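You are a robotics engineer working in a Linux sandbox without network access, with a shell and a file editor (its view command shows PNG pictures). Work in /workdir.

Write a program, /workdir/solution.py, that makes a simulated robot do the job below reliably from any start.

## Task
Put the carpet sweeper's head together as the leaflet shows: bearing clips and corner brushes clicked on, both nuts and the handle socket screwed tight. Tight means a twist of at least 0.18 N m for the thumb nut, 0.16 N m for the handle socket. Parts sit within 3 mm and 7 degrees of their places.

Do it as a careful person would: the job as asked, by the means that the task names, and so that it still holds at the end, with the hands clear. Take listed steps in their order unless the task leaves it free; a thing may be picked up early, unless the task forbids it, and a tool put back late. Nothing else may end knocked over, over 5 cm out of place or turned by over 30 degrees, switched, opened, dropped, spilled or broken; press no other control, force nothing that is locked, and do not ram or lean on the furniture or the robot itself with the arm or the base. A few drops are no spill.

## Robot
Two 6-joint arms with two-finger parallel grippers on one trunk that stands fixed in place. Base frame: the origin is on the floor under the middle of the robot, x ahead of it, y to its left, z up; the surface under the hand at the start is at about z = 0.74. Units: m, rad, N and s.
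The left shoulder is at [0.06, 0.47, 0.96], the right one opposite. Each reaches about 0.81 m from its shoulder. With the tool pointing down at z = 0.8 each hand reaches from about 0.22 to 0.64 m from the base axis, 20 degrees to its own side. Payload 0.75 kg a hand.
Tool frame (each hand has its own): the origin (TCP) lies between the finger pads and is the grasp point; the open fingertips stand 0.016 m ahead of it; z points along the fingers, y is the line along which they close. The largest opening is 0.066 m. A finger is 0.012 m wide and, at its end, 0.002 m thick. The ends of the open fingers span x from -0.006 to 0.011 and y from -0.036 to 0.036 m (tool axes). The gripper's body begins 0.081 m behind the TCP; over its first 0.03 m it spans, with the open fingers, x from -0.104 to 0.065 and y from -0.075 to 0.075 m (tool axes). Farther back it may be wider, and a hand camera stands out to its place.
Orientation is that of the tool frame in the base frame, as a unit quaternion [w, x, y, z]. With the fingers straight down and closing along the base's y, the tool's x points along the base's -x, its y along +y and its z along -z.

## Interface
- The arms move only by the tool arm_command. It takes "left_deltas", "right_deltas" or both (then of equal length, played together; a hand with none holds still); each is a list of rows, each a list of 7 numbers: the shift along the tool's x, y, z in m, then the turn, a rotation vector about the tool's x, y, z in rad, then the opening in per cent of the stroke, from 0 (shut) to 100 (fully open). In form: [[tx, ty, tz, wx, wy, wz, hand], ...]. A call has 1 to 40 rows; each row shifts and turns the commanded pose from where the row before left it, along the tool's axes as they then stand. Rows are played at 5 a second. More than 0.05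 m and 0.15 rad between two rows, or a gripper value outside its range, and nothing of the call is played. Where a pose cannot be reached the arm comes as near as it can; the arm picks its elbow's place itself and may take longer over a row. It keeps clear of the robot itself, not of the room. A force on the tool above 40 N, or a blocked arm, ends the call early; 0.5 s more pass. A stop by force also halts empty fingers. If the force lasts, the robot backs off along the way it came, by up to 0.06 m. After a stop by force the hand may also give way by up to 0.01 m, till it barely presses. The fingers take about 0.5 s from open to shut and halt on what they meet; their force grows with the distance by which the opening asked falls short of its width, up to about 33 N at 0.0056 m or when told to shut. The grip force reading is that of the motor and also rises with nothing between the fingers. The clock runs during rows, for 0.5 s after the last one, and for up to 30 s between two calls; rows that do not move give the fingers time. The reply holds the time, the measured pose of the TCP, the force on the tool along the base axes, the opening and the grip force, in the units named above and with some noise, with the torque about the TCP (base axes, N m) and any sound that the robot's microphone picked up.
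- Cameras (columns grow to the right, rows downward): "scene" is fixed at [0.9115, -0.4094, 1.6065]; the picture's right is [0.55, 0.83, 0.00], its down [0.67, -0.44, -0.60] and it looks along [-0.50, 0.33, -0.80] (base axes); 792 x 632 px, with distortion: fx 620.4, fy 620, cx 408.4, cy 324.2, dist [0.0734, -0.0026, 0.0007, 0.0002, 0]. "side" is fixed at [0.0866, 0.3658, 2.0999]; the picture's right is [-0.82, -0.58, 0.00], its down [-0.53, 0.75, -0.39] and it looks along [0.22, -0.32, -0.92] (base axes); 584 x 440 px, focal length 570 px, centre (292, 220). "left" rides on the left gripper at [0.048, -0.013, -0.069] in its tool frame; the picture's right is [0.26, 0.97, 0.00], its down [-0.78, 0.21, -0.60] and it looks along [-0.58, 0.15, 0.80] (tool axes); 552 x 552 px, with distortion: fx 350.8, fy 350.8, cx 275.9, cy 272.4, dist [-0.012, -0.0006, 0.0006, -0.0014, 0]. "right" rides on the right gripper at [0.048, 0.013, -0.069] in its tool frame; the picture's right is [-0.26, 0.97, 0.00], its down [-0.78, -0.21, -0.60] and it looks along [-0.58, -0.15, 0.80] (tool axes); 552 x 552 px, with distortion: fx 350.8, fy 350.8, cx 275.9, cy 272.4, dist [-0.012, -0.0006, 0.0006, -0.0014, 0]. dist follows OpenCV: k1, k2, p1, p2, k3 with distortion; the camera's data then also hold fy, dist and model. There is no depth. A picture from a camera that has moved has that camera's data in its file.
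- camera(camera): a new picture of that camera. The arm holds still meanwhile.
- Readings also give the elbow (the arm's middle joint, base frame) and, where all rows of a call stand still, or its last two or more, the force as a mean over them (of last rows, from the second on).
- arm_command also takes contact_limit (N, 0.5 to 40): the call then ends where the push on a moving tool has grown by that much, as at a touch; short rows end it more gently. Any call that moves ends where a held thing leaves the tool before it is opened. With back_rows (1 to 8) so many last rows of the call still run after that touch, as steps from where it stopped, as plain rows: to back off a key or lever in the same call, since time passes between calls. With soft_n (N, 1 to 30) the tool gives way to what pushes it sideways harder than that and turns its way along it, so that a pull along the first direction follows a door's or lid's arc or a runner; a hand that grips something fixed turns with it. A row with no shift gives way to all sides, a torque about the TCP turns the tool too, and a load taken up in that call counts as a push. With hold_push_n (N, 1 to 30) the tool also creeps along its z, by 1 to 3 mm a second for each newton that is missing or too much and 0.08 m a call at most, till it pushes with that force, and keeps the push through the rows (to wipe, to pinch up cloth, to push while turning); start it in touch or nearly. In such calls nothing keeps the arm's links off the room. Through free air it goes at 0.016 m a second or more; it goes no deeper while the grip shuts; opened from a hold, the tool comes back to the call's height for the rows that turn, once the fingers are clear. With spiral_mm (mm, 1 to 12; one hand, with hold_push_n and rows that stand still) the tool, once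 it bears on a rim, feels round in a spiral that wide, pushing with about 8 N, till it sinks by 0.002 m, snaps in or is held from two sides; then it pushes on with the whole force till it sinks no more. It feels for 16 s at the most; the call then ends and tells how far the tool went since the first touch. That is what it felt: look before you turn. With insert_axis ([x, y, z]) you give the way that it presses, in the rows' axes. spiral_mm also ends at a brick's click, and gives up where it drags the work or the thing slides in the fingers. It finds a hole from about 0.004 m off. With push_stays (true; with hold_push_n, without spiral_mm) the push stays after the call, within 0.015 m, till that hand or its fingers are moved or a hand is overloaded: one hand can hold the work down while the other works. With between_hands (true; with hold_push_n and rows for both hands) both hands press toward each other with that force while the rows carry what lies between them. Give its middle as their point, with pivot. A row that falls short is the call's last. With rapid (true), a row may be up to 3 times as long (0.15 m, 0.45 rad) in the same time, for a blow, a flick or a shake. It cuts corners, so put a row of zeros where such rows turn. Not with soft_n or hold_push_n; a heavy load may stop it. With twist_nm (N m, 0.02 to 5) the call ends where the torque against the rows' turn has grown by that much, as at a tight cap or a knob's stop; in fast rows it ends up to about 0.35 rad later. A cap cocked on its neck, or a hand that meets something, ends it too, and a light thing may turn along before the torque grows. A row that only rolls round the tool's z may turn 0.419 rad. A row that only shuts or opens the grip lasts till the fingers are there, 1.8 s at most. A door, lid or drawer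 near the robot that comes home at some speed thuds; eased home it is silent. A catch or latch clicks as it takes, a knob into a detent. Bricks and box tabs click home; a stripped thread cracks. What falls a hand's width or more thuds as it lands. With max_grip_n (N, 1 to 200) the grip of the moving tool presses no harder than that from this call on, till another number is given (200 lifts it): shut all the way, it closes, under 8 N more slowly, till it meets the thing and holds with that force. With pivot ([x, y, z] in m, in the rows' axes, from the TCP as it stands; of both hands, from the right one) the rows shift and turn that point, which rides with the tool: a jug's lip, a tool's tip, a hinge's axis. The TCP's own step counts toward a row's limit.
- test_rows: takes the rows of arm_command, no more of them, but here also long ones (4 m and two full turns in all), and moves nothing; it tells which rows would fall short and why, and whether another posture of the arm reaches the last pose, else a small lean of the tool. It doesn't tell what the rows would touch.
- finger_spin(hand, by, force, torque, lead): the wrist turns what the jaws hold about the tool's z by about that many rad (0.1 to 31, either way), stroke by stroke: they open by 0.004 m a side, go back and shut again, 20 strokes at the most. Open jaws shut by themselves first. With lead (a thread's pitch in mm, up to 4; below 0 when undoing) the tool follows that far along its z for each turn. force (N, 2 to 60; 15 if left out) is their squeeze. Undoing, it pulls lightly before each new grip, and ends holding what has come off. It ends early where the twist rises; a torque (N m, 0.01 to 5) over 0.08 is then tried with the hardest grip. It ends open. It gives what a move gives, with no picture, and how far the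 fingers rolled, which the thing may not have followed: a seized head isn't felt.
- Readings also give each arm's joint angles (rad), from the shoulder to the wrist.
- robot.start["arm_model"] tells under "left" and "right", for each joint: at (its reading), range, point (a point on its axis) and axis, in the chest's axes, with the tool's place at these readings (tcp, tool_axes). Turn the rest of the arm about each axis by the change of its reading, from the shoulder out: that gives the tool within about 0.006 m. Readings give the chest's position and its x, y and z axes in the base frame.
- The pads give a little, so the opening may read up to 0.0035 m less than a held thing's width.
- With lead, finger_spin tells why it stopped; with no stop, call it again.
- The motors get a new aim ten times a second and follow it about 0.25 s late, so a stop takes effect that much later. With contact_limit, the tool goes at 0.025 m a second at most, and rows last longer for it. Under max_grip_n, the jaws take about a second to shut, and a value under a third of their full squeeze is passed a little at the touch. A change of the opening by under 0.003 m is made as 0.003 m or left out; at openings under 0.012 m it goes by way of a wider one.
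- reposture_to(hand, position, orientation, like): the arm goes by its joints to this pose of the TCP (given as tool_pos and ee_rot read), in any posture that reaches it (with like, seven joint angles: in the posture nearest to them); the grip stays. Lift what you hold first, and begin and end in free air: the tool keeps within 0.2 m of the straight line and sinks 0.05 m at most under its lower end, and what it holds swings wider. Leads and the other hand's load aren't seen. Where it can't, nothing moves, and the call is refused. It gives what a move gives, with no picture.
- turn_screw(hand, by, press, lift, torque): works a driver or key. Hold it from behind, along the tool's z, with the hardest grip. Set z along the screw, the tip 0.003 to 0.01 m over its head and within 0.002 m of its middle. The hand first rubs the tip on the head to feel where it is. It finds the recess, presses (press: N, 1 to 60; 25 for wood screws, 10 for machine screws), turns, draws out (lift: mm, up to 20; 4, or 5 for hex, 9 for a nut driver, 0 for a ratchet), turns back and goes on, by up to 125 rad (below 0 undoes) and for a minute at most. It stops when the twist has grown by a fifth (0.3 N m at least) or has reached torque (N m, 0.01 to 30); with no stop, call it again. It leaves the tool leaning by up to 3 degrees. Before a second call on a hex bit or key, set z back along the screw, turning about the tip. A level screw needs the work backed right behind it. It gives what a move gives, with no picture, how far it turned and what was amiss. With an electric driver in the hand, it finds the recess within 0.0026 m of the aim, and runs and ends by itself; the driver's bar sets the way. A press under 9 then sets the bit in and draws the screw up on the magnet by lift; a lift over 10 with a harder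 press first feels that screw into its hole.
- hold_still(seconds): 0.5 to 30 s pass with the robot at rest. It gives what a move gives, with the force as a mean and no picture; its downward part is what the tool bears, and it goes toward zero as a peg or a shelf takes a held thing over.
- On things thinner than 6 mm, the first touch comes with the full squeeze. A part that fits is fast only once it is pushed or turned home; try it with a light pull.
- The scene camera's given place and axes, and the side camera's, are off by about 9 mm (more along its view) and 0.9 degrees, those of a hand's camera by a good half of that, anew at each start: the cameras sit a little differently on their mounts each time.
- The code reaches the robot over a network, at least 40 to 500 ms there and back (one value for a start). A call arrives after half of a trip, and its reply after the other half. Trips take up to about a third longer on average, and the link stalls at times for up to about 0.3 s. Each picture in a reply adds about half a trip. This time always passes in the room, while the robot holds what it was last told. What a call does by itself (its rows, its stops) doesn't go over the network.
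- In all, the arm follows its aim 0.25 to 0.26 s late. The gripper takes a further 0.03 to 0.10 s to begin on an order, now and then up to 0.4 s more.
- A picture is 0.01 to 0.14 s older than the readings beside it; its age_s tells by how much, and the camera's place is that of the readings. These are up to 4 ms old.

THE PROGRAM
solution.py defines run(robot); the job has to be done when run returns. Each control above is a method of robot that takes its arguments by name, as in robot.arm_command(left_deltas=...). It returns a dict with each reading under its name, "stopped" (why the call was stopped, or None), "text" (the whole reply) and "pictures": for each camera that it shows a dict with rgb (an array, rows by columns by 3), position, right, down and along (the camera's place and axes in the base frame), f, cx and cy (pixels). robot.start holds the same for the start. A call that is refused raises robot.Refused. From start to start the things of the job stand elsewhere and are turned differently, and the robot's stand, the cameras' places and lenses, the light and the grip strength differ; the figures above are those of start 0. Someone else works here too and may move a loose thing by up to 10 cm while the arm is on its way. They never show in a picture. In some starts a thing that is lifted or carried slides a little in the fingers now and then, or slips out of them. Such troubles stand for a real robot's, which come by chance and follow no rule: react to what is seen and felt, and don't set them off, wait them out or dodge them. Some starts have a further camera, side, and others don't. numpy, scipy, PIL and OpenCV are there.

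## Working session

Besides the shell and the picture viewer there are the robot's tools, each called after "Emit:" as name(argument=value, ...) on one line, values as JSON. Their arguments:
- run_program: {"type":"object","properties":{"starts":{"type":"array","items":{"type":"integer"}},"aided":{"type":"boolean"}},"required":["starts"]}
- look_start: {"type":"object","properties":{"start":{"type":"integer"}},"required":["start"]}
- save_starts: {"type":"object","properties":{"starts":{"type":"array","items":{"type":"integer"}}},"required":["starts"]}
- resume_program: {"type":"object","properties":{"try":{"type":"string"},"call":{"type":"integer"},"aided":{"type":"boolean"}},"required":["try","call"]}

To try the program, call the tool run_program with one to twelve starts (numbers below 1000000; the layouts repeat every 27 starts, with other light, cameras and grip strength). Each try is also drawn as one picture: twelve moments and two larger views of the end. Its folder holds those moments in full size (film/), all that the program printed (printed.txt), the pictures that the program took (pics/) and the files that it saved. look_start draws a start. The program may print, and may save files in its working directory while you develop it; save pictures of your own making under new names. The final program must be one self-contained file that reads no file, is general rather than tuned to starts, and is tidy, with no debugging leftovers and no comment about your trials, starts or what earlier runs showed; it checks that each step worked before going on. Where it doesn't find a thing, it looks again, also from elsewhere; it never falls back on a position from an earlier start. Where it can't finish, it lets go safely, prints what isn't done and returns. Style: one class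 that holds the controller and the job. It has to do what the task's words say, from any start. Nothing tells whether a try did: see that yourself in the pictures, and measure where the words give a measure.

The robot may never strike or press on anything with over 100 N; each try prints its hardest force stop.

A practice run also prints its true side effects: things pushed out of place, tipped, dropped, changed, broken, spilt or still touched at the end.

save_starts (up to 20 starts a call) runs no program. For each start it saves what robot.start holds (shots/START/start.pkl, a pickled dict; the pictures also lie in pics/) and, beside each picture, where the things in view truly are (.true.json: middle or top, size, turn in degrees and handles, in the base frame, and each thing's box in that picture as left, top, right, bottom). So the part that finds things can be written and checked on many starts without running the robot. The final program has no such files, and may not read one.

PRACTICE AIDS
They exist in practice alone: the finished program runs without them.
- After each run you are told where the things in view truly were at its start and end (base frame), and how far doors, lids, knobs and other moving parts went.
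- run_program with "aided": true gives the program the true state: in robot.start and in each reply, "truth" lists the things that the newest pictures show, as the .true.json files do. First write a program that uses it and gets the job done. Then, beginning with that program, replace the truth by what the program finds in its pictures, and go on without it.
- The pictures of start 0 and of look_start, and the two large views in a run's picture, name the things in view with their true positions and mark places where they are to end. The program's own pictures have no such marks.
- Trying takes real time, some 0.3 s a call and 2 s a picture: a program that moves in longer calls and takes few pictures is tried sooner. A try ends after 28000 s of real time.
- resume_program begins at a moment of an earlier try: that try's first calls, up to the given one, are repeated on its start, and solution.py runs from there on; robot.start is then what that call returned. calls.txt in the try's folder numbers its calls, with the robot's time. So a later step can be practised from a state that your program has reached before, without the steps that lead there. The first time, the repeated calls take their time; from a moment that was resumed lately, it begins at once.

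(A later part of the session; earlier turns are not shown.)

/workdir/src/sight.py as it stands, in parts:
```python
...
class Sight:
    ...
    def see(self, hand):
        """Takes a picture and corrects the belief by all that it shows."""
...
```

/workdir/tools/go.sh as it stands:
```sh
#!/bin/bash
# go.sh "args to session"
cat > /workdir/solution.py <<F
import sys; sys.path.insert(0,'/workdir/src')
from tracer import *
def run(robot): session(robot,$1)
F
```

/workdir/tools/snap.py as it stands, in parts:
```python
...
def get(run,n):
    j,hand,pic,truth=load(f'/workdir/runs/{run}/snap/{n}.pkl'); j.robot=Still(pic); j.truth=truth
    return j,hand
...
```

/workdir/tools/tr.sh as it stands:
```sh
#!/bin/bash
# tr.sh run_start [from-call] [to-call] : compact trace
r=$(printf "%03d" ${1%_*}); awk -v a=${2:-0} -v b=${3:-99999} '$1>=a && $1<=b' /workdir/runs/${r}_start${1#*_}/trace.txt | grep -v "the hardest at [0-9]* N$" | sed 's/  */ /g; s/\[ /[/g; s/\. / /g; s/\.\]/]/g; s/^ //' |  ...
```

Emit:
run_program(starts=[301,302,303,304,305,306,307,308,309,310,311,312], aided=false)

```text
start 301: the program ran to its end; ended at 1603 s after 1091 calls; force stops 0; side effects: none; picture: runs/047_start301/film.png
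truly, at the start (base frame, m): brush roller middle [0.67, -0.285, 0.773], turned 0.0 degrees; sweeper wheel middle [0.58, -0.195, 0.773], turned 0.0 degrees; sweeper wheel middle [0.58, -0.253, 0.773], turned 0.0 degrees; fluff pan middle [0.46, 0.403, 0.771], turned 83.0 degrees; brush comb middle [0.465, 0.185, 0.771], turned -90.0 degrees; sweeper wheel middle [0.58, -0.311, 0.773], turned 0.0 degrees; sweeper wheel middle [0.58, -0.369, 0.773], turned 0.0 degrees; fluff pan middle [0.396, 0.356, 0.771], turned 87.0 degrees; brush comb middle [0.405, 0.185, 0.771], turned -90.0 degrees; sweeper hood middle [0.62, 0.325, 0.772], turned -90.0 degrees; handle yoke middle [0.465, -0.035, 0.775], turned 0.0 degrees; bearing clip middle [0.524, -0.143, 0.752], turned 12.0 degrees; corner brush middle [0.389, -0.191, 0.759], turned -169.0 degrees; thumb nut middle [0.361, -0.014, 0.749], turned -30.0 degrees; bearing clip middle [0.701, -0.137, 0.752], turned 133.0 degrees; corner brush middle [0.456, -0.358, 0.759], turned -178.0 degrees
truly, at the end (base frame, m): brush roller middle [0.61, 0.022, 0.775], turned 0.0 degrees; sweeper wheel middle [0.642, 0.105, 0.775], turned 0.0 degrees; sweeper wheel middle [0.578, 0.106, 0.775], turned -1.0 degrees; fluff pan middle [0.558, 0.02, 0.783], turned 90.0 degrees; brush comb middle [0.637, 0.02, 0.785], turned 90.0 degrees; sweeper wheel middle [0.642, -0.065, 0.775], turned 0.0 degrees; sweeper wheel middle [0.578, -0.064, 0.775], turned 0.0 degrees; fluff pan middle [0.66, 0.02, 0.783], turned 90.0 degrees; brush comb middle [0.584, 0.021, 0.785], turned 90.0 degrees; sweeper hood middle [0.609, 0.02, 0.799], turned 90.0 degrees; handle yoke middle [0.609, 0.02, 0.841], turned 90.0 degrees; bearing clip middle [0.61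, 0.092, 0.79], turned 90.0 degrees; corner brush middle [0.53, 0.148, 0.774], turned -87.0 degrees; thumb nut middle [0.69, 0.021, 0.839], turned -17.0 degrees; bearing clip middle [0.61, -0.051, 0.79], turned 91.0 degrees; corner brush middle [0.53, -0.106, 0.774], turned 96.0 degrees
The sweeper is put together.

start 302: the program ran to its end; ended at 1833 s after 1037 calls; force stops 0; side effects: none; picture: runs/047_start302/film.png
truly, at the start (base frame, m): brush roller middle [0.62, -0.335, 0.773], turned 0.0 degrees; sweeper wheel middle [0.529, -0.245, 0.773], turned 0.0 degrees; sweeper wheel middle [0.529, -0.303, 0.773], turned 0.0 degrees; fluff pan middle [0.309, 0.149, 0.769], turned -92.0 degrees; brush comb middle [0.415, 0.135, 0.771], turned -90.0 degrees; sweeper wheel middle [0.529, -0.361, 0.773], turned 0.0 degrees; sweeper wheel middle [0.529, -0.419, 0.773], turned 0.0 degrees; fluff pan middle [0.352, 0.315, 0.771], turned -90.0 degrees; brush comb middle [0.355, 0.135, 0.771], turned -90.0 degrees; sweeper hood middle [0.587, 0.321, 0.772], turned -174.0 degrees; handle yoke middle [0.415, -0.085, 0.775], turned 0.0 degrees; bearing clip middle [0.409, -0.209, 0.752], turned 33.0 degrees; corner brush middle [0.362, -0.227, 0.759], turned -111.0 degrees; thumb nut middle [0.424, 0.035, 0.755], turned -90.0 degrees; bearing clip middle [0.59, -0.216, 0.752], turned -69.0 degrees; corner brush middle [0.336, -0.15, 0.759], turned -157.0 degrees
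truly, at the end (base frame, m): brush roller middle [0.561, -0.026, 0.775], turned 0.0 degrees; sweeper wheel middle [0.593, 0.058, 0.775], turned -1.0 degrees; sweeper wheel middle [0.529, 0.058, 0.775], turned -1.0 degrees; fluff pan middle [0.611, -0.028, 0.783], turned -90.0 degrees; brush comb middle [0.588, -0.027, 0.785], turned -91.0 degrees; sweeper wheel middle [0.592, -0.112, 0.775], turned 0.0 degrees; sweeper wheel middle [0.528, -0.111, 0.775], turned 0.0 degrees; fluff pan middle [0.509, -0.026, 0.783], turned -90.0 degrees; brush comb middle [0.534, -0.026, 0.785], turned -90.0 degrees; sweeper hood middle [0.56, -0.027, 0.799], turned 89.0 degrees; handle yoke middle [0.56, -0.027, 0.841], turned 89.0 degrees; bearing clip middle [0.56, -0.098, 0.79], turned 89.0 degrees; corner brush middle [0.48, -0.153, 0.774], turned -136.0 degrees; thumb nut middle [0.641, -0.028, 0.839], turned -27.0 degrees; bearing clip middle [0.562, 0.045, 0.79], turned 90.0 degrees; corner brush middle [0.482, 0.101, 0.774], turned -180.0 degrees
The sweeper is put together.

start 303: the program ran to its end; ended at 1473 s after 1054 calls; force stops 0; side effects: none; picture: runs/047_start303/film.png
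truly, at the start (base frame, m): brush roller middle [0.62, -0.385, 0.773], turned 0.0 degrees; sweeper wheel middle [0.529, -0.295, 0.773], turned 0.0 degrees; sweeper wheel middle [0.529, -0.353, 0.773], turned 0.0 degrees; fluff pan middle [0.422, 0.265, 0.771], turned -90.0 degrees; brush comb middle [0.415, 0.085, 0.771], turned -90.0 degrees; sweeper wheel middle [0.529, -0.411, 0.773], turned 0.0 degrees; sweeper wheel middle [0.529, -0.469, 0.773], turned 0.0 degrees; fluff pan middle [0.352, 0.265, 0.771], turned -90.0 degrees; brush comb middle [0.355, 0.085, 0.771], turned -90.0 degrees; sweeper hood middle [0.57, 0.225, 0.772], turned -90.0 degrees; handle yoke middle [0.415, -0.135, 0.775], turned 0.0 degrees; bearing clip middle [0.531, -0.245, 0.752], turned -123.0 degrees; corner brush middle [0.348, -0.297, 0.759], turned 3.0 degrees; thumb nut middle [0.311, -0.005, 0.749], turned -16.0 degrees; bearing clip middle [0.403, -0.258, 0.752], turned 137.0 degrees; corner brush middle [0.311, -0.418, 0.756], turned -120.0 degrees
truly, at the end (base frame, m): brush roller middle [0.559, -0.083, 0.775], turned 0.0 degrees; sweeper wheel middle [0.591, 0.001, 0.775], turned 0.0 degrees; sweeper wheel middle [0.527, 0.002, 0.775], turned 0.0 degrees; fluff pan middle [0.609, -0.083, 0.783], turned -90.0 degrees; sweeper wheel middle [0.59, -0.168, 0.775], turned 1.0 degrees; sweeper wheel middle [0.526, -0.168, 0.775], turned 0.0 degrees; fluff pan middle [0.506, -0.082, 0.783], turned -90.0 degrees; brush comb middle [0.533, -0.083, 0.785], turned -90.0 degrees; sweeper hood middle [0.558, -0.083, 0.799], turned 89.0 degrees; handle yoke middle [0.558, -0.083, 0.841], turned 90.0 degrees; bearing clip middle [0.558, -0.155, 0.79], turned 90.0 degrees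; corner brush middle [0.478, -0.209, 0.774], turned 0.0 degrees; thumb nut middle [0.478, -0.082, 0.839], turned 46.0 degrees; bearing clip middle [0.559, -0.012, 0.79], turned 90.0 degrees; corner brush middle [0.479, 0.045, 0.774], turned -73.0 degrees; thumb nut middle [0.638, -0.084, 0.839], turned -43.0 degrees
The sweeper is put together.

start 304: the program ran to its end; ended at 2174 s after 1208 calls; force stops 0; side effects: none; picture: runs/047_start304/film.png
truly, at the start (base frame, m): brush roller middle [0.67, -0.285, 0.773], turned 0.0 degrees; sweeper wheel middle [0.579, -0.195, 0.773], turned 0.0 degrees; sweeper wheel middle [0.579, -0.253, 0.773], turned 0.0 degrees; fluff pan middle [0.472, 0.365, 0.771], turned -90.0 degrees; brush comb middle [0.465, 0.185, 0.771], turned -90.0 degrees; sweeper wheel middle [0.579, -0.311, 0.773], turned 0.0 degrees; sweeper wheel middle [0.579, -0.369, 0.773], turned 0.0 degrees; fluff pan middle [0.402, 0.365, 0.771], turned -90.0 degrees; brush comb middle [0.405, 0.185, 0.771], turned -90.0 degrees; sweeper hood middle [0.686, 0.376, 0.771], turned 90.0 degrees; handle yoke middle [0.465, -0.035, 0.775], turned 0.0 degrees; bearing clip middle [0.521, -0.265, 0.752], turned -59.0 degrees; corner brush middle [0.414, -0.386, 0.759], turned -91.0 degrees; thumb nut middle [0.489, 0.085, 0.755], turned -81.0 degrees; bearing clip middle [0.527, -0.228, 0.752], turned -87.0 degrees; corner brush middle [0.405, -0.274, 0.759], turned 12.0 degrees
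truly, at the end (base frame, m): brush roller middle [0.61, 0.025, 0.775], turned -1.0 degrees; sweeper wheel middle [0.643, 0.11, 0.775], turned 0.0 degrees; sweeper wheel middle [0.579, 0.111, 0.775], turned -1.0 degrees; fluff pan middle [0.661, 0.023, 0.783], turned -91.0 degrees; brush comb middle [0.638, 0.026, 0.785], turned 89.0 degrees; sweeper wheel middle [0.642, -0.06, 0.775], turned -1.0 degrees; sweeper wheel middle [0.577, -0.059, 0.775], turned 0.0 degrees; fluff pan middle [0.559, 0.025, 0.783], turned -91.0 degrees; brush comb middle [0.583, 0.025, 0.785], turned 89.0 degrees; sweeper hood middle [0.611, 0.024, 0.799], turned -91.0 degrees; handle yoke middle [0.61, 0.025, 0.841], turned 89.0 degrees; bearing clip middle [0.611, 0.097, 0.79], turned -91.0 degrees; corner brush middle [0.529, -0.101, 0.774], turned -169.0 degrees; thumb nut middle [0.691, 0.025, 0.839], turned 85.0 degrees; bearing clip middle [0.61, -0.046, 0.79], turned 90.0 degrees; corner brush middle [0.532, 0.153, 0.774], turned 174.0 degrees
The sweeper is put together.

start 305: the program ran to its end; ended at 1602 s after 1038 calls; force stops 0; side effects: none; picture: runs/047_start305/film.png
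truly, at the start (base frame, m): brush roller middle [0.62, -0.385, 0.773], turned 0.0 degrees; sweeper wheel middle [0.53, -0.295, 0.773], turned 0.0 degrees; sweeper wheel middle [0.53, -0.353, 0.773], turned 0.0 degrees; fluff pan middle [0.422, 0.265, 0.771], turned -90.0 degrees; brush comb middle [0.415, 0.085, 0.771], turned -90.0 degrees; sweeper wheel middle [0.53, -0.411, 0.773], turned 0.0 degrees; sweeper wheel middle [0.53, -0.469, 0.773], turned 0.0 degrees; fluff pan middle [0.362, 0.279, 0.771], turned 92.0 degrees; brush comb middle [0.355, 0.085, 0.771], turned -90.0 degrees; sweeper hood middle [0.57, 0.225, 0.772], turned -90.0 degrees; handle yoke middle [0.415, -0.135, 0.775], turned 0.0 degrees; bearing clip middle [0.463, -0.272, 0.752], turned 163.0 degrees; corner brush middle [0.348, -0.296, 0.759], turned -58.0 degrees; thumb nut middle [0.303, 0.245, 0.747], turned -55.0 degrees; bearing clip middle [0.571, -0.245, 0.752], turned 138.0 degrees; corner brush middle [0.442, -0.482, 0.759], turned 142.0 degrees
truly, at the end (base frame, m): brush roller middle [0.561, -0.078, 0.775], turned -1.0 degrees; sweeper wheel middle [0.593, 0.007, 0.775], turned -1.0 degrees; sweeper wheel middle [0.529, 0.007, 0.775], turned -1.0 degrees; fluff pan middle [0.611, -0.079, 0.783], turned -90.0 degrees; brush comb middle [0.586, -0.078, 0.785], turned -91.0 degrees; sweeper wheel middle [0.591, -0.163, 0.775], turned 0.0 degrees; sweeper wheel middle [0.527, -0.162, 0.775], turned -1.0 degrees; fluff pan middle [0.507, -0.077, 0.783], turned -91.0 degrees; brush comb middle [0.535, -0.077, 0.785], turned -91.0 degrees; sweeper hood middle [0.561, -0.078, 0.799], turned -91.0 degrees; handle yoke middle [0.56, -0.078, 0.841], turned 89.0 degrees;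 corner brush middle [0.482, 0.05, 0.774], turned -92.0 degrees; thumb nut middle [0.481, -0.077, 0.839], turned 30.0 degrees; bearing clip middle [0.561, -0.006, 0.79], turned 90.0 degrees; corner brush middle [0.479, -0.204, 0.774], turned 110.0 degrees; thumb nut middle [0.641, -0.079, 0.839], turned 99.0 degrees
The sweeper is put together.

start 306: the program ran to its end; ended at 1831 s after 1045 calls; force stops 0; side effects: none; picture: runs/047_start306/film.png
truly, at the start (base frame, m): brush roller middle [0.57, -0.285, 0.773], turned 0.0 degrees; sweeper wheel middle [0.479, -0.195, 0.773], turned 0.0 degrees; sweeper wheel middle [0.479, -0.253, 0.773], turned 0.0 degrees; fluff pan middle [0.358, 0.397, 0.771], turned 87.0 degrees; brush comb middle [0.365, 0.185, 0.771], turned -90.0 degrees; sweeper wheel middle [0.479, -0.311, 0.773], turned 0.0 degrees; sweeper wheel middle [0.479, -0.369, 0.773], turned 0.0 degrees; fluff pan middle [0.302, 0.365, 0.771], turned -90.0 degrees; brush comb middle [0.305, 0.185, 0.771], turned -90.0 degrees; sweeper hood middle [0.52, 0.325, 0.772], turned -90.0 degrees; handle yoke middle [0.365, -0.035, 0.775], turned 0.0 degrees; bearing clip middle [0.362, -0.17, 0.752], turned 162.0 degrees; corner brush middle [0.299, -0.317, 0.759], turned 26.0 degrees; thumb nut middle [0.309, 0.08, 0.755], turned -75.0 degrees; bearing clip middle [0.562, -0.156, 0.752], turned -23.0 degrees; corner brush middle [0.278, -0.167, 0.759], turned -96.0 degrees
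truly, at the end (base frame, m): brush roller middle [0.509, 0.023, 0.775], turned 0.0 degrees; sweeper wheel middle [0.542, 0.109, 0.775], turned -1.0 degrees; sweeper wheel middle [0.478, 0.109, 0.775], turned 1.0 degrees; fluff pan middle [0.56, 0.023, 0.783], turned 90.0 degrees; brush comb middle [0.536, 0.024, 0.785], turned 90.0 degrees; sweeper wheel middle [0.541, -0.061, 0.775], turned 1.0 degrees; sweeper wheel middle [0.477, -0.061, 0.775], turned 1.0 degrees; fluff pan middle [0.456, 0.023, 0.783], turned -90.0 degrees; brush comb middle [0.483, 0.024, 0.785], turned -90.0 degrees; sweeper hood middle [0.509, 0.024, 0.799], turned -90.0 degrees; handle yoke middle [0.509, 0.024, 0.841], turned 90.0 degrees; corner brush middle [0.429, -0.102, 0.774], turned -10.0 degrees; thumb nut middle [0.59, 0.024, 0.839], turned 100.0 degrees; bearing clip middle [0.509, -0.047, 0.79], turned 90.0 degrees; corner brush middle [0.431, 0.152, 0.774], turned 170.0 degrees; thumb nut middle [0.43, 0.025, 0.839], turned -40.0 degrees
Setback: the brush is not where it was.
Setback: the brush lies otherwise than it seemed.
Setback: the nut was missed.
The sweeper is put together.

start 307: the program ran to its end; ended at 1662 s after 1194 calls; force stops 0; side effects: none; picture: runs/047_start307/film.png
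truly, at the start (base frame, m): brush roller middle [0.62, -0.285, 0.773], turned 0.0 degrees; sweeper wheel middle [0.529, -0.195, 0.773], turned 0.0 degrees; sweeper wheel middle [0.529, -0.253, 0.773], turned 0.0 degrees; fluff pan middle [0.422, 0.365, 0.771], turned -90.0 degrees; brush comb middle [0.415, 0.185, 0.771], turned -90.0 degrees; sweeper wheel middle [0.529, -0.311, 0.773], turned 0.0 degrees; sweeper wheel middle [0.529, -0.369, 0.773], turned 0.0 degrees; fluff pan middle [0.352, 0.365, 0.771], turned -90.0 degrees; brush comb middle [0.355, 0.185, 0.771], turned -90.0 degrees; sweeper hood middle [0.576, 0.269, 0.772], turned 3.0 degrees; handle yoke middle [0.416, 0.009, 0.775], turned -3.0 degrees; bearing clip middle [0.448, -0.166, 0.752], turned -172.0 degrees; corner brush middle [0.35, -0.182, 0.759], turned 48.0 degrees; thumb nut middle [0.326, 0.055, 0.755], turned -31.0 degrees; bearing clip middle [0.461, -0.22, 0.752], turned -141.0 degrees; corner brush middle [0.374, -0.275, 0.759], turned 127.0 degrees
truly, at the end (base frame, m): brush roller middle [0.557, 0.022, 0.775], turned 0.0 degrees; sweeper wheel middle [0.589, 0.108, 0.775], turned 0.0 degrees; sweeper wheel middle [0.525, 0.109, 0.775], turned -1.0 degrees; fluff pan middle [0.608, 0.024, 0.783], turned 90.0 degrees; brush comb middle [0.584, 0.023, 0.785], turned 90.0 degrees; sweeper wheel middle [0.588, -0.062, 0.775], turned -10.0 degrees; sweeper wheel middle [0.524, -0.061, 0.775], turned 0.0 degrees; fluff pan middle [0.506, 0.024, 0.783], turned -91.0 degrees; brush comb middle [0.531, 0.023, 0.785], turned -90.0 degrees; sweeper hood middle [0.557, 0.024, 0.799], turned 90.0 degrees; handle yoke middle [0.556, 0.023, 0.841], turned 89.0 degrees; bearing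 clip middle [0.556, -0.048, 0.79], turned 90.0 degrees; corner brush middle [0.476, -0.103, 0.774], turned -177.0 degrees; thumb nut middle [0.637, 0.023, 0.839], turned 137.0 degrees; bearing clip middle [0.557, 0.095, 0.79], turned -91.0 degrees; corner brush middle [0.478, 0.151, 0.774], turned -15.0 degrees
Setback: the clip was missed.
The sweeper is put together.

start 308: the program ran to its end; ended at 2001 s after 1205 calls; force stops 0; side effects: none; picture: runs/047_start308/film.png
truly, at the start (base frame, m): brush roller middle [0.62, -0.385, 0.773], turned 0.0 degrees; sweeper wheel middle [0.529, -0.295, 0.773], turned 0.0 degrees; sweeper wheel middle [0.529, -0.353, 0.773], turned 0.0 degrees; fluff pan middle [0.422, 0.265, 0.771], turned -90.0 degrees; brush comb middle [0.415, 0.085, 0.771], turned -90.0 degrees; sweeper wheel middle [0.529, -0.411, 0.773], turned 0.0 degrees; sweeper wheel middle [0.529, -0.469, 0.773], turned 0.0 degrees; fluff pan middle [0.352, 0.265, 0.771], turned -90.0 degrees; brush comb middle [0.355, 0.085, 0.771], turned -90.0 degrees; sweeper hood middle [0.57, 0.225, 0.772], turned -90.0 degrees; handle yoke middle [0.415, -0.135, 0.775], turned 0.0 degrees; bearing clip middle [0.596, -0.271, 0.752], turned 71.0 degrees; corner brush middle [0.312, -0.397, 0.757], turned -50.0 degrees; thumb nut middle [0.346, -0.119, 0.755], turned -59.0 degrees; bearing clip middle [0.423, -0.315, 0.752], turned 121.0 degrees; corner brush middle [0.416, -0.513, 0.759], turned 174.0 degrees
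truly, at the end (base frame, m): brush roller middle [0.557, -0.074, 0.775], turned 0.0 degrees; sweeper wheel middle [0.589, 0.012, 0.775], turned 0.0 degrees; sweeper wheel middle [0.525, 0.012, 0.775], turned -1.0 degrees; fluff pan middle [0.607, -0.074, 0.783], turned -90.0 degrees; brush comb middle [0.584, -0.073, 0.785], turned -90.0 degrees; sweeper wheel middle [0.589, -0.158, 0.775], turned 0.0 degrees; sweeper wheel middle [0.525, -0.158, 0.775], turned 0.0 degrees; fluff pan middle [0.504, -0.074, 0.783], turned 90.0 degrees; brush comb middle [0.53, -0.074, 0.785], turned -90.0 degrees; sweeper hood middle [0.558, -0.073, 0.799], turned -90.0 degrees; handle yoke middle [0.557, -0.074, 0.841], turned 90.0 degrees; bearing clip middle [0.557, -0.002, 0.79], turned 91.0 degrees; corner brush middle [0.477, 0.054, 0.774], turned 94.0 degrees; thumb nut middle [0.637, -0.073, 0.839], turned -18.0 degrees; bearing clip middle [0.557, -0.145, 0.79], turned 91.0 degrees; corner brush middle [0.477, -0.2, 0.774], turned 128.0 degrees
Setback: the nut was missed.
The sweeper is put together.

start 309: the program ran to its end; ended at 1665 s after 1110 calls; force stops 0; side effects: none; picture: runs/047_start309/film.png
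truly, at the start (base frame, m): brush roller middle [0.62, -0.335, 0.773], turned 0.0 degrees; sweeper wheel middle [0.529, -0.245, 0.773], turned 0.0 degrees; sweeper wheel middle [0.529, -0.303, 0.773], turned 0.0 degrees; fluff pan middle [0.422, 0.315, 0.771], turned -90.0 degrees; brush comb middle [0.415, 0.135, 0.771], turned -90.0 degrees; sweeper wheel middle [0.529, -0.361, 0.773], turned 0.0 degrees; sweeper wheel middle [0.529, -0.419, 0.773], turned 0.0 degrees; fluff pan middle [0.327, 0.346, 0.771], turned 97.0 degrees; brush comb middle [0.355, 0.135, 0.771], turned -90.0 degrees; sweeper hood middle [0.573, 0.317, 0.772], turned 9.0 degrees; handle yoke middle [0.415, -0.085, 0.775], turned 0.0 degrees; bearing clip middle [0.409, -0.208, 0.752], turned -137.0 degrees; corner brush middle [0.343, -0.426, 0.759], turned -116.0 degrees; thumb nut middle [0.344, -0.022, 0.755], turned 158.0 degrees; bearing clip middle [0.472, -0.315, 0.752], turned 1.0 degrees; corner brush middle [0.327, -0.222, 0.759], turned -39.0 degrees
truly, at the end (base frame, m): brush roller middle [0.561, -0.028, 0.775], turned 0.0 degrees; sweeper wheel middle [0.593, 0.056, 0.775], turned 0.0 degrees; sweeper wheel middle [0.529, 0.057, 0.775], turned 0.0 degrees; fluff pan middle [0.51, -0.027, 0.783], turned 90.0 degrees; brush comb middle [0.586, -0.028, 0.785], turned -90.0 degrees; sweeper wheel middle [0.592, -0.114, 0.775], turned 0.0 degrees; sweeper wheel middle [0.528, -0.114, 0.775], turned 0.0 degrees; fluff pan middle [0.611, -0.029, 0.783], turned 90.0 degrees; brush comb middle [0.534, -0.028, 0.785], turned -90.0 degrees; sweeper hood middle [0.561, -0.028, 0.799], turned -90.0 degrees; handle yoke middle [0.56, -0.029, 0.841], turned 90.0 degrees; bearing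 clip middle [0.561, 0.043, 0.79], turned 90.0 degrees; corner brush middle [0.48, -0.155, 0.774], turned -12.0 degrees; thumb nut middle [0.481, -0.028, 0.839], turned 28.0 degrees; bearing clip middle [0.56, -0.1, 0.79], turned 90.0 degrees; corner brush middle [0.481, 0.099, 0.774], turned 94.0 degrees
The sweeper is put together.

start 310: the program ran to its end; ended at 1636 s after 1068 calls; force stops 0; side effects: none; picture: runs/047_start310/film.png
truly, at the start (base frame, m): brush roller middle [0.67, -0.335, 0.773], turned 0.0 degrees; sweeper wheel middle [0.58, -0.245, 0.773], turned 0.0 degrees; sweeper wheel middle [0.58, -0.303, 0.773], turned 0.0 degrees; fluff pan middle [0.47, 0.289, 0.771], turned 79.0 degrees; brush comb middle [0.465, 0.135, 0.771], turned -90.0 degrees; sweeper wheel middle [0.58, -0.361, 0.773], turned 0.0 degrees; sweeper wheel middle [0.58, -0.419, 0.773], turned 0.0 degrees; fluff pan middle [0.381, 0.29, 0.771], turned 106.0 degrees; brush comb middle [0.405, 0.135, 0.771], turned -90.0 degrees; sweeper hood middle [0.62, 0.275, 0.772], turned -90.0 degrees; handle yoke middle [0.465, -0.085, 0.775], turned 0.0 degrees; bearing clip middle [0.634, -0.219, 0.752], turned -55.0 degrees; corner brush middle [0.415, -0.275, 0.759], turned -90.0 degrees; thumb nut middle [0.363, 0.055, 0.751], turned -56.0 degrees; bearing clip middle [0.491, -0.216, 0.752], turned -74.0 degrees; corner brush middle [0.505, -0.425, 0.759], turned 65.0 degrees
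truly, at the end (base frame, m): brush roller middle [0.614, -0.026, 0.775], turned 0.0 degrees; sweeper wheel middle [0.646, 0.059, 0.775], turned -1.0 degrees; sweeper wheel middle [0.583, 0.06, 0.775], turned -1.0 degrees; fluff pan middle [0.561, -0.025, 0.783], turned 89.0 degrees; brush comb middle [0.64, -0.025, 0.785], turned -91.0 degrees; sweeper wheel middle [0.646, -0.111, 0.775], turned -1.0 degrees; sweeper wheel middle [0.581, -0.11, 0.775], turned -1.0 degrees; fluff pan middle [0.665, -0.026, 0.783], turned 90.0 degrees; brush comb middle [0.588, -0.025, 0.785], turned -91.0 degrees; sweeper hood middle [0.613, -0.026, 0.799], turned -91.0 degrees; handle yoke middle [0.614, -0.026, 0.841], turned -91.0 degrees; bearing clip middle [0.613, -0.097, 0.79], turned 90.0 degrees; corner brush middle [0.535, 0.102, 0.774], turned -63.0 degrees; thumb nut middle [0.694, -0.026, 0.839], turned -30.0 degrees; bearing clip middle [0.615, 0.046, 0.79], turned 89.0 degrees; corner brush middle [0.533, -0.152, 0.774], turned 56.0 degrees
The sweeper is put together.

start 311: the program ran to its end; ended at 1491 s after 1035 calls; force stops 0; side effects: none; picture: runs/047_start311/film.png
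truly, at the start (base frame, m): brush roller middle [0.62, -0.335, 0.773], turned 0.0 degrees; sweeper wheel middle [0.529, -0.245, 0.773], turned 0.0 degrees; sweeper wheel middle [0.529, -0.303, 0.773], turned 0.0 degrees; fluff pan middle [0.464, 0.243, 0.771], turned -90.0 degrees; brush comb middle [0.415, 0.135, 0.771], turned -90.0 degrees; sweeper wheel middle [0.529, -0.361, 0.773], turned 0.0 degrees; sweeper wheel middle [0.529, -0.419, 0.773], turned 0.0 degrees; fluff pan middle [0.346, 0.412, 0.771], turned 98.0 degrees; brush comb middle [0.355, 0.135, 0.771], turned -90.0 degrees; sweeper hood middle [0.608, 0.319, 0.772], turned -95.0 degrees; handle yoke middle [0.415, -0.085, 0.775], turned 0.0 degrees; bearing clip middle [0.404, -0.314, 0.752], turned 70.0 degrees; corner brush middle [0.429, -0.417, 0.759], turned 146.0 degrees; thumb nut middle [0.303, 0.065, 0.747], turned -58.0 degrees; bearing clip middle [0.652, -0.182, 0.752], turned -3.0 degrees; corner brush middle [0.329, -0.44, 0.759], turned -136.0 degrees
truly, at the end (base frame, m): brush roller middle [0.557, -0.025, 0.775], turned 0.0 degrees; sweeper wheel middle [0.589, 0.06, 0.775], turned 0.0 degrees; sweeper wheel middle [0.525, 0.059, 0.775], turned 1.0 degrees; fluff pan middle [0.609, -0.025, 0.783], turned -90.0 degrees; brush comb middle [0.585, -0.025, 0.785], turned -90.0 degrees; sweeper wheel middle [0.589, -0.11, 0.775], turned 0.0 degrees; sweeper wheel middle [0.525, -0.111, 0.775], turned 0.0 degrees; fluff pan middle [0.507, -0.024, 0.783], turned -90.0 degrees; brush comb middle [0.531, -0.025, 0.785], turned -90.0 degrees; sweeper hood middle [0.557, -0.025, 0.799], turned -90.0 degrees; handle yoke middle [0.557, -0.026, 0.841], turned 90.0 degrees; bearing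 clip middle [0.557, 0.046, 0.79], turned 90.0 degrees; corner brush middle [0.477, -0.153, 0.774], turned 118.0 degrees; thumb nut middle [0.637, -0.025, 0.839], turned 96.0 degrees; bearing clip middle [0.557, -0.097, 0.79], turned 90.0 degrees; corner brush middle [0.477, 0.101, 0.774], turned -162.0 degrees
The sweeper is put together.

start 312: the program ran to its end; ended at 1310 s after 564 calls; force stops 0; side effects: none; picture: runs/047_start312/film.png
truly, at the start (base frame, m): brush roller middle [0.62, -0.285, 0.773], turned 0.0 degrees; sweeper wheel middle [0.529, -0.195, 0.773], turned 0.0 degrees; sweeper wheel middle [0.529, -0.253, 0.773], turned 0.0 degrees; fluff pan middle [0.422, 0.365, 0.771], turned -90.0 degrees; brush comb middle [0.415, 0.185, 0.771], turned -90.0 degrees; sweeper wheel middle [0.529, -0.311, 0.773], turned 0.0 degrees; sweeper wheel middle [0.529, -0.369, 0.773], turned 0.0 degrees; fluff pan middle [0.3, 0.354, 0.763], turned 91.0 degrees; brush comb middle [0.355, 0.185, 0.771], turned -90.0 degrees; sweeper hood middle [0.57, 0.325, 0.772], turned -90.0 degrees; handle yoke middle [0.415, -0.035, 0.775], turned 0.0 degrees; bearing clip middle [0.52, -0.143, 0.752], turned -120.0 degrees; corner brush middle [0.36, -0.19, 0.759], turned 39.0 degrees; thumb nut middle [0.301, 0.065, 0.747], turned -33.0 degrees; bearing clip middle [0.577, -0.156, 0.752], turned -50.0 degrees; corner brush middle [0.391, -0.368, 0.759], turned 86.0 degrees
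truly, at the end (base frame, m): brush roller middle [0.62, -0.285, 0.773], turned 0.0 degrees; sweeper wheel middle [0.529, -0.195, 0.773], turned 0.0 degrees; sweeper wheel middle [0.529, -0.253, 0.773], turned 0.0 degrees; fluff pan middle [0.422, 0.365, 0.771], turned -90.0 degrees; brush comb middle [0.415, 0.185, 0.771], turned -90.0 degrees; sweeper wheel middle [0.529, -0.311, 0.773], turned 0.0 degrees; sweeper wheel middle [0.529, -0.369, 0.773], turned 0.0 degrees; fluff pan middle [0.3, 0.354, 0.763], turned 91.0 degrees; brush comb middle [0.355, 0.185, 0.771], turned -90.0 degrees; sweeper hood middle [0.57, 0.325, 0.772], turned -90.0 degrees; handle yoke middle [0.415, -0.035, 0.775], turned 0.0 degrees; bearing clip middle [0.52, -0.143, 0.752], turned -120.0 degrees; corner brush middle [0.36, -0.19, 0.759], turned 39.0 degrees; thumb nut middle [0.301, 0.065, 0.747], turned -33.0 degrees; bearing clip middle [0.577, -0.156, 0.752], turned -50.0 degrees; corner brush middle [0.391, -0.368, 0.759], turned 86.0 degrees
Setback: the brush is not to be found.
Not done: roller, clip, clip, wheel, wheel, wheel, wheel, pan, pan, comb, comb, brush, brush, hood, yoke, nut, nut, socket.
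```

```bash
cd /workdir; ls runs/047_start312 runs/047_start312/pics | head -20; ls runs/047_start312/pics | wc -l; cmp solution.py keep/built_047.py && echo same
```

```text
runs/047_start312:
calls.txt
film
film.png
pics
printed.txt
solution.py

runs/047_start312/pics:
000_left.json
000_left.png
000_right.json
000_right.png
000_scene.json
000_scene.png
000_side.json
000_side.png
003_right.json
003_right.png
004_left.json
364
same
```

View /workdir/runs/047_start312/film.png

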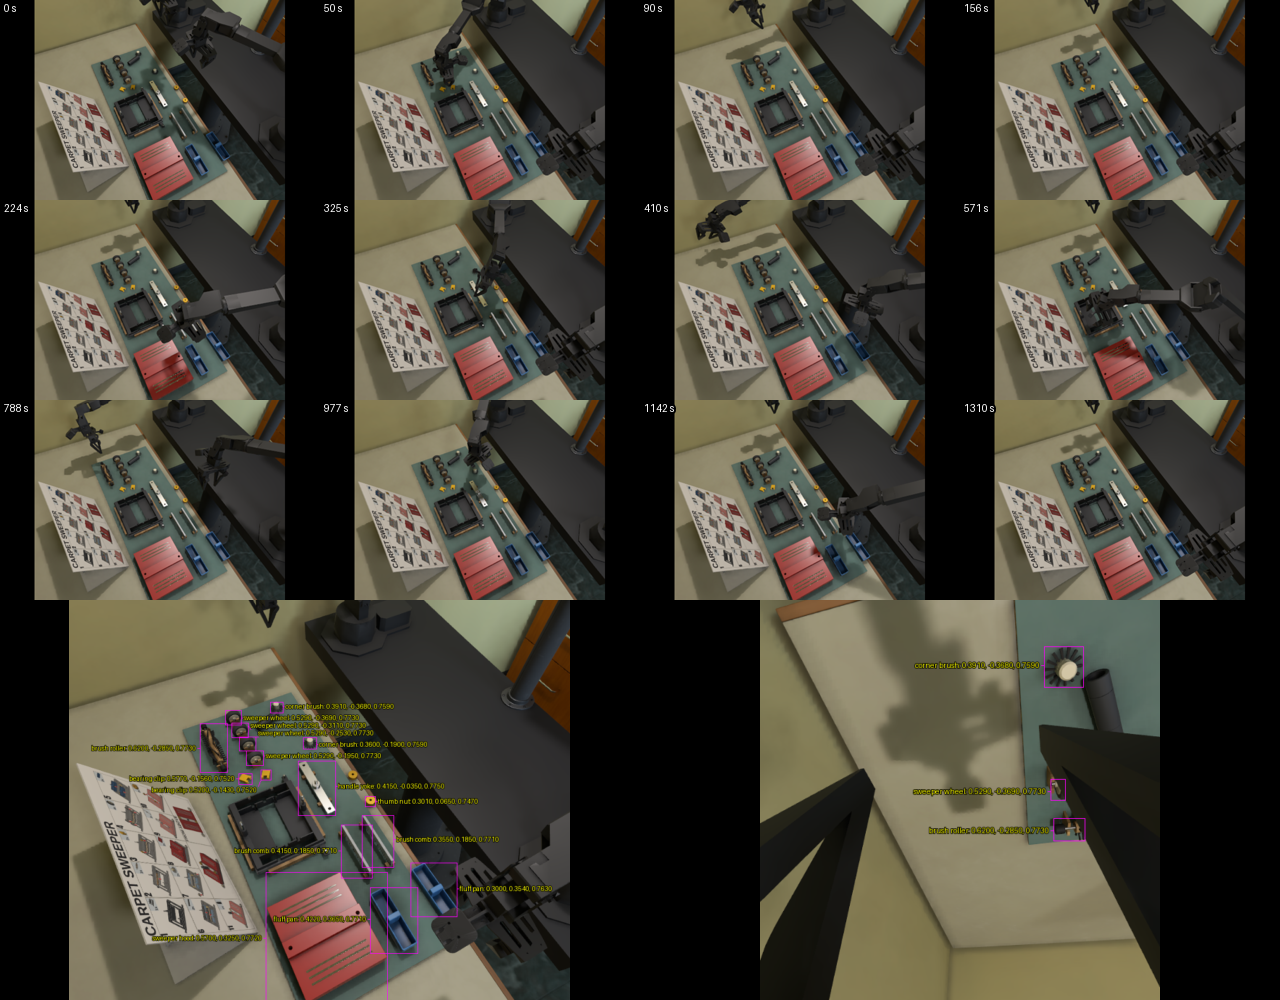

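```bash
cd /workdir; tools/go.sh "until=1,minutes=3,setbacks=2"
```

```text
(no output)
```

Emit:
run_program(starts=[312], aided=true)

```text
start 312: the program ran to its end; ended at 219 s after 91 calls; force stops 0; side effects: none; picture: runs/048_start312/film.png
truly, at the start (base frame, m): brush roller middle [0.62, -0.285, 0.773], turned 0.0 degrees; sweeper wheel middle [0.529, -0.195, 0.773], turned 0.0 degrees; sweeper wheel middle [0.529, -0.253, 0.773], turned 0.0 degrees; fluff pan middle [0.422, 0.365, 0.771], turned -90.0 degrees; brush comb middle [0.415, 0.185, 0.771], turned -90.0 degrees; sweeper wheel middle [0.529, -0.311, 0.773], turned 0.0 degrees; sweeper wheel middle [0.529, -0.369, 0.773], turned 0.0 degrees; fluff pan middle [0.3, 0.354, 0.763], turned 91.0 degrees; brush comb middle [0.355, 0.185, 0.771], turned -90.0 degrees; sweeper hood middle [0.57, 0.325, 0.772], turned -90.0 degrees; handle yoke middle [0.415, -0.035, 0.775], turned 0.0 degrees; bearing clip middle [0.52, -0.143, 0.752], turned -120.0 degrees; corner brush middle [0.36, -0.19, 0.759], turned 39.0 degrees; thumb nut middle [0.301, 0.065, 0.747], turned -33.0 degrees; bearing clip middle [0.577, -0.156, 0.752], turned -50.0 degrees; corner brush middle [0.391, -0.368, 0.759], turned 86.0 degrees
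truly, at the end (base frame, m): brush roller middle [0.62, -0.285, 0.773], turned 0.0 degrees; sweeper wheel middle [0.529, -0.195, 0.773], turned 0.0 degrees; sweeper wheel middle [0.529, -0.253, 0.773], turned 0.0 degrees; fluff pan middle [0.422, 0.365, 0.771], turned -90.0 degrees; brush comb middle [0.415, 0.185, 0.771], turned -90.0 degrees; sweeper wheel middle [0.529, -0.311, 0.773], turned 0.0 degrees; sweeper wheel middle [0.529, -0.369, 0.773], turned 0.0 degrees; fluff pan middle [0.3, 0.354, 0.763], turned 91.0 degrees; brush comb middle [0.355, 0.185, 0.771], turned -90.0 degrees; sweeper hood middle [0.57, 0.325, 0.772], turned -90.0 degrees; handle yoke middle [0.415, -0.035, 0.775], turned 0.0 degrees; bearing clip middle [0.52, -0.143, 0.752], turned -120.0 degrees; corner brush middle [0.36, -0.19, 0.759], turned 39.0 degrees; thumb nut middle [0.301, 0.065, 0.747], turned -33.0 degrees; bearing clip middle [0.577, -0.156, 0.752], turned -50.0 degrees; corner brush middle [0.391, -0.368, 0.759], turned 86.0 degrees
```

```bash
cd /workdir; cp keep/built_047.py solution.py; W=230 tools/tr.sh 48_312 | head -90
```

```text
3 2 find_board right True cpu 1.6
4 2 find_board left True cpu 1.8
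4 2 seek
8 14 see r S0.63 b0.63 f0.71 
8 14 stock cpu 3.4 roller[60 -310 25]:1.20 nut[14 -183 13]:1.11 clip[-40 -168 4]:0.79 yoke[-145 -60 27]:0.76
8 14 adopt roller [60 -310 25] 0.0007
8 14 examine nut [14 -183 13]
11 22 see r S0.72 b0.73 f0.72 
14 30 see r S0.60 b0.57 f0.67 
14 30 adopt clip [17 -181 4] 0.0020
14 30 examine clip [-40 -168 4]
17 39 see r S0.68 b0.67 f0.70 
20 47 see r S0.56 b0.60 f0.55 
20 47 adopt clip [-40 -168 4] 0.0020
20 47 examine yoke [-145 -60 27]
23 54 see r S0.64 b0.52 f0.66 
26 61 see r S0.65 b0.59 f0.66 
29 66 see r S0.65 b0.63 f0.69 
32 72 see r S0.66 b0.64 f0.66 
32 72 stock cpu 3.8 nut[-258 -56 -1]:1.45 nut[-259 40 -1]:1.41
32 72 examine nut [-258 -56 -1]
35 82 see r S0.69 b0.69 f0.59 
35 82 adopt nut [-258 -57 -0] 0.0020
35 82 examine nut [-259 40 -1]
39 93 see l S0.68 b0.63 f0.70 
39 93 adopt nut [-260 40 -0] 0.0020
42 98 see r S0.54 b0.58 f0.00 
42 98 stock cpu 2.2
46 109 see r S0.68 b0.68 f0.66 
46 109 stock cpu 3.2
49 116 see r S0.63 b0.67 f0.00 clip:0.34
49 116 stock cpu 2.7 pan[-178 -425 22]:0.79
49 116 examine pan [-178 -425 22]
52 123 see r S0.66 b0.67 f0.68 clip:0.28
55 130 see r S0.75 b0.76 f0.00 
58 137 see r S0.67 b0.66 f0.64 
58 137 stock cpu 1.8
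62 152 see l S0.66 b0.56 f0.74 
62 152 stock cpu 1.5 comb[-205 160 23]:1.75 hood[10 300 24]:1.37 comb[-145 160 23]:1.33 yoke[-145 -61 26]:1.32
62 152 adopt comb [-205 160 23] 0.0007
62 152 adopt comb [-145 160 23] 0.0007
62 152 examine hood [10 300 24]
65 158 see l S0.63 b0.52 f0.74 
65 158 adopt hood [10 300 24] 0.0020
65 158 examine yoke [-145 -61 26]
68 164 see r S0.65 b0.66 f0.65 
71 172 see r S0.61 b0.61 f0.70 
75 181 see l S0.69 b0.62 f0.70 
75 181 stock cpu 2.0 pan[-260 330 14]:1.69 pan[-137 413 23]:0.89 yoke[-145 -60 27]:0.87
75 181 examine pan [-260 330 14]
78 187 see l S0.64 b0.56 f0.70 
78 187 adopt pan [-259 330 14] 0.0020
78 187 examine pan [-137 413 23]
81 193 see l S0.69 b0.76 f0.69 
81 193 adopt pan [-138 340 22] 0.0020
81 193 examine yoke [-145 -60 27]
84 200 see r S0.64 b0.68 f0.64 
87 207 see r S0.63 b0.61 f0.72 
90 212 see r S0.64 b0.56 f0.70 
90 212 adopt yoke [-83 14 14] 0.0020
91 218 lf.look_at(middle, distance, along) | File "/workdir/src/seek.py", line 12, in look_at | self.travel(hand, q) | File "/workdir/src/motion.py", line 196, in travel | self.go({hand: self.route(hand, goal)}) | File "/workdir/s
```

```bash
cd /workdir; python tools/snap.py -r -g 1 -n 3 -s 460 48_312:8,23,42,46,62,84; cat > /tmp/p3.py <<'E'
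import sys; sys.path[:0]=['/workdir/src','/workdir/tools']
from snap import *
np.set_printoptions(precision=3)
for n in (8,23,42,46,62,84):
    j,h=get('048_start312',str(n)); v=j.see(h); print(n,h,j.tint[h],v.tint,v.rgb.mean((0,1)))
E
python /tmp/p3.py
```

```text
8 right [0.063 0.044 0.253] [ 0.111 -0.022  0.423] [85.069 95.076 86.097]
23 right [0.063 0.044 0.253] [0.1   0.033 0.226] [57.492 61.799 56.508]
42 right [0.063 0.044 0.253] [ 0.11  -0.025  0.374] [89.106 96.536 82.388]
46 right [0.063 0.044 0.253] [ 0.106 -0.004  0.478] [62.818 70.461 62.875]
62 left [-0.057  0.066 -0.024] [-0.05   0.07   0.082] [87.833 83.832 75.015]
84 right [0.063 0.044 0.253] [0.102 0.054 0.394] [76.36  84.567 78.12 ]
```

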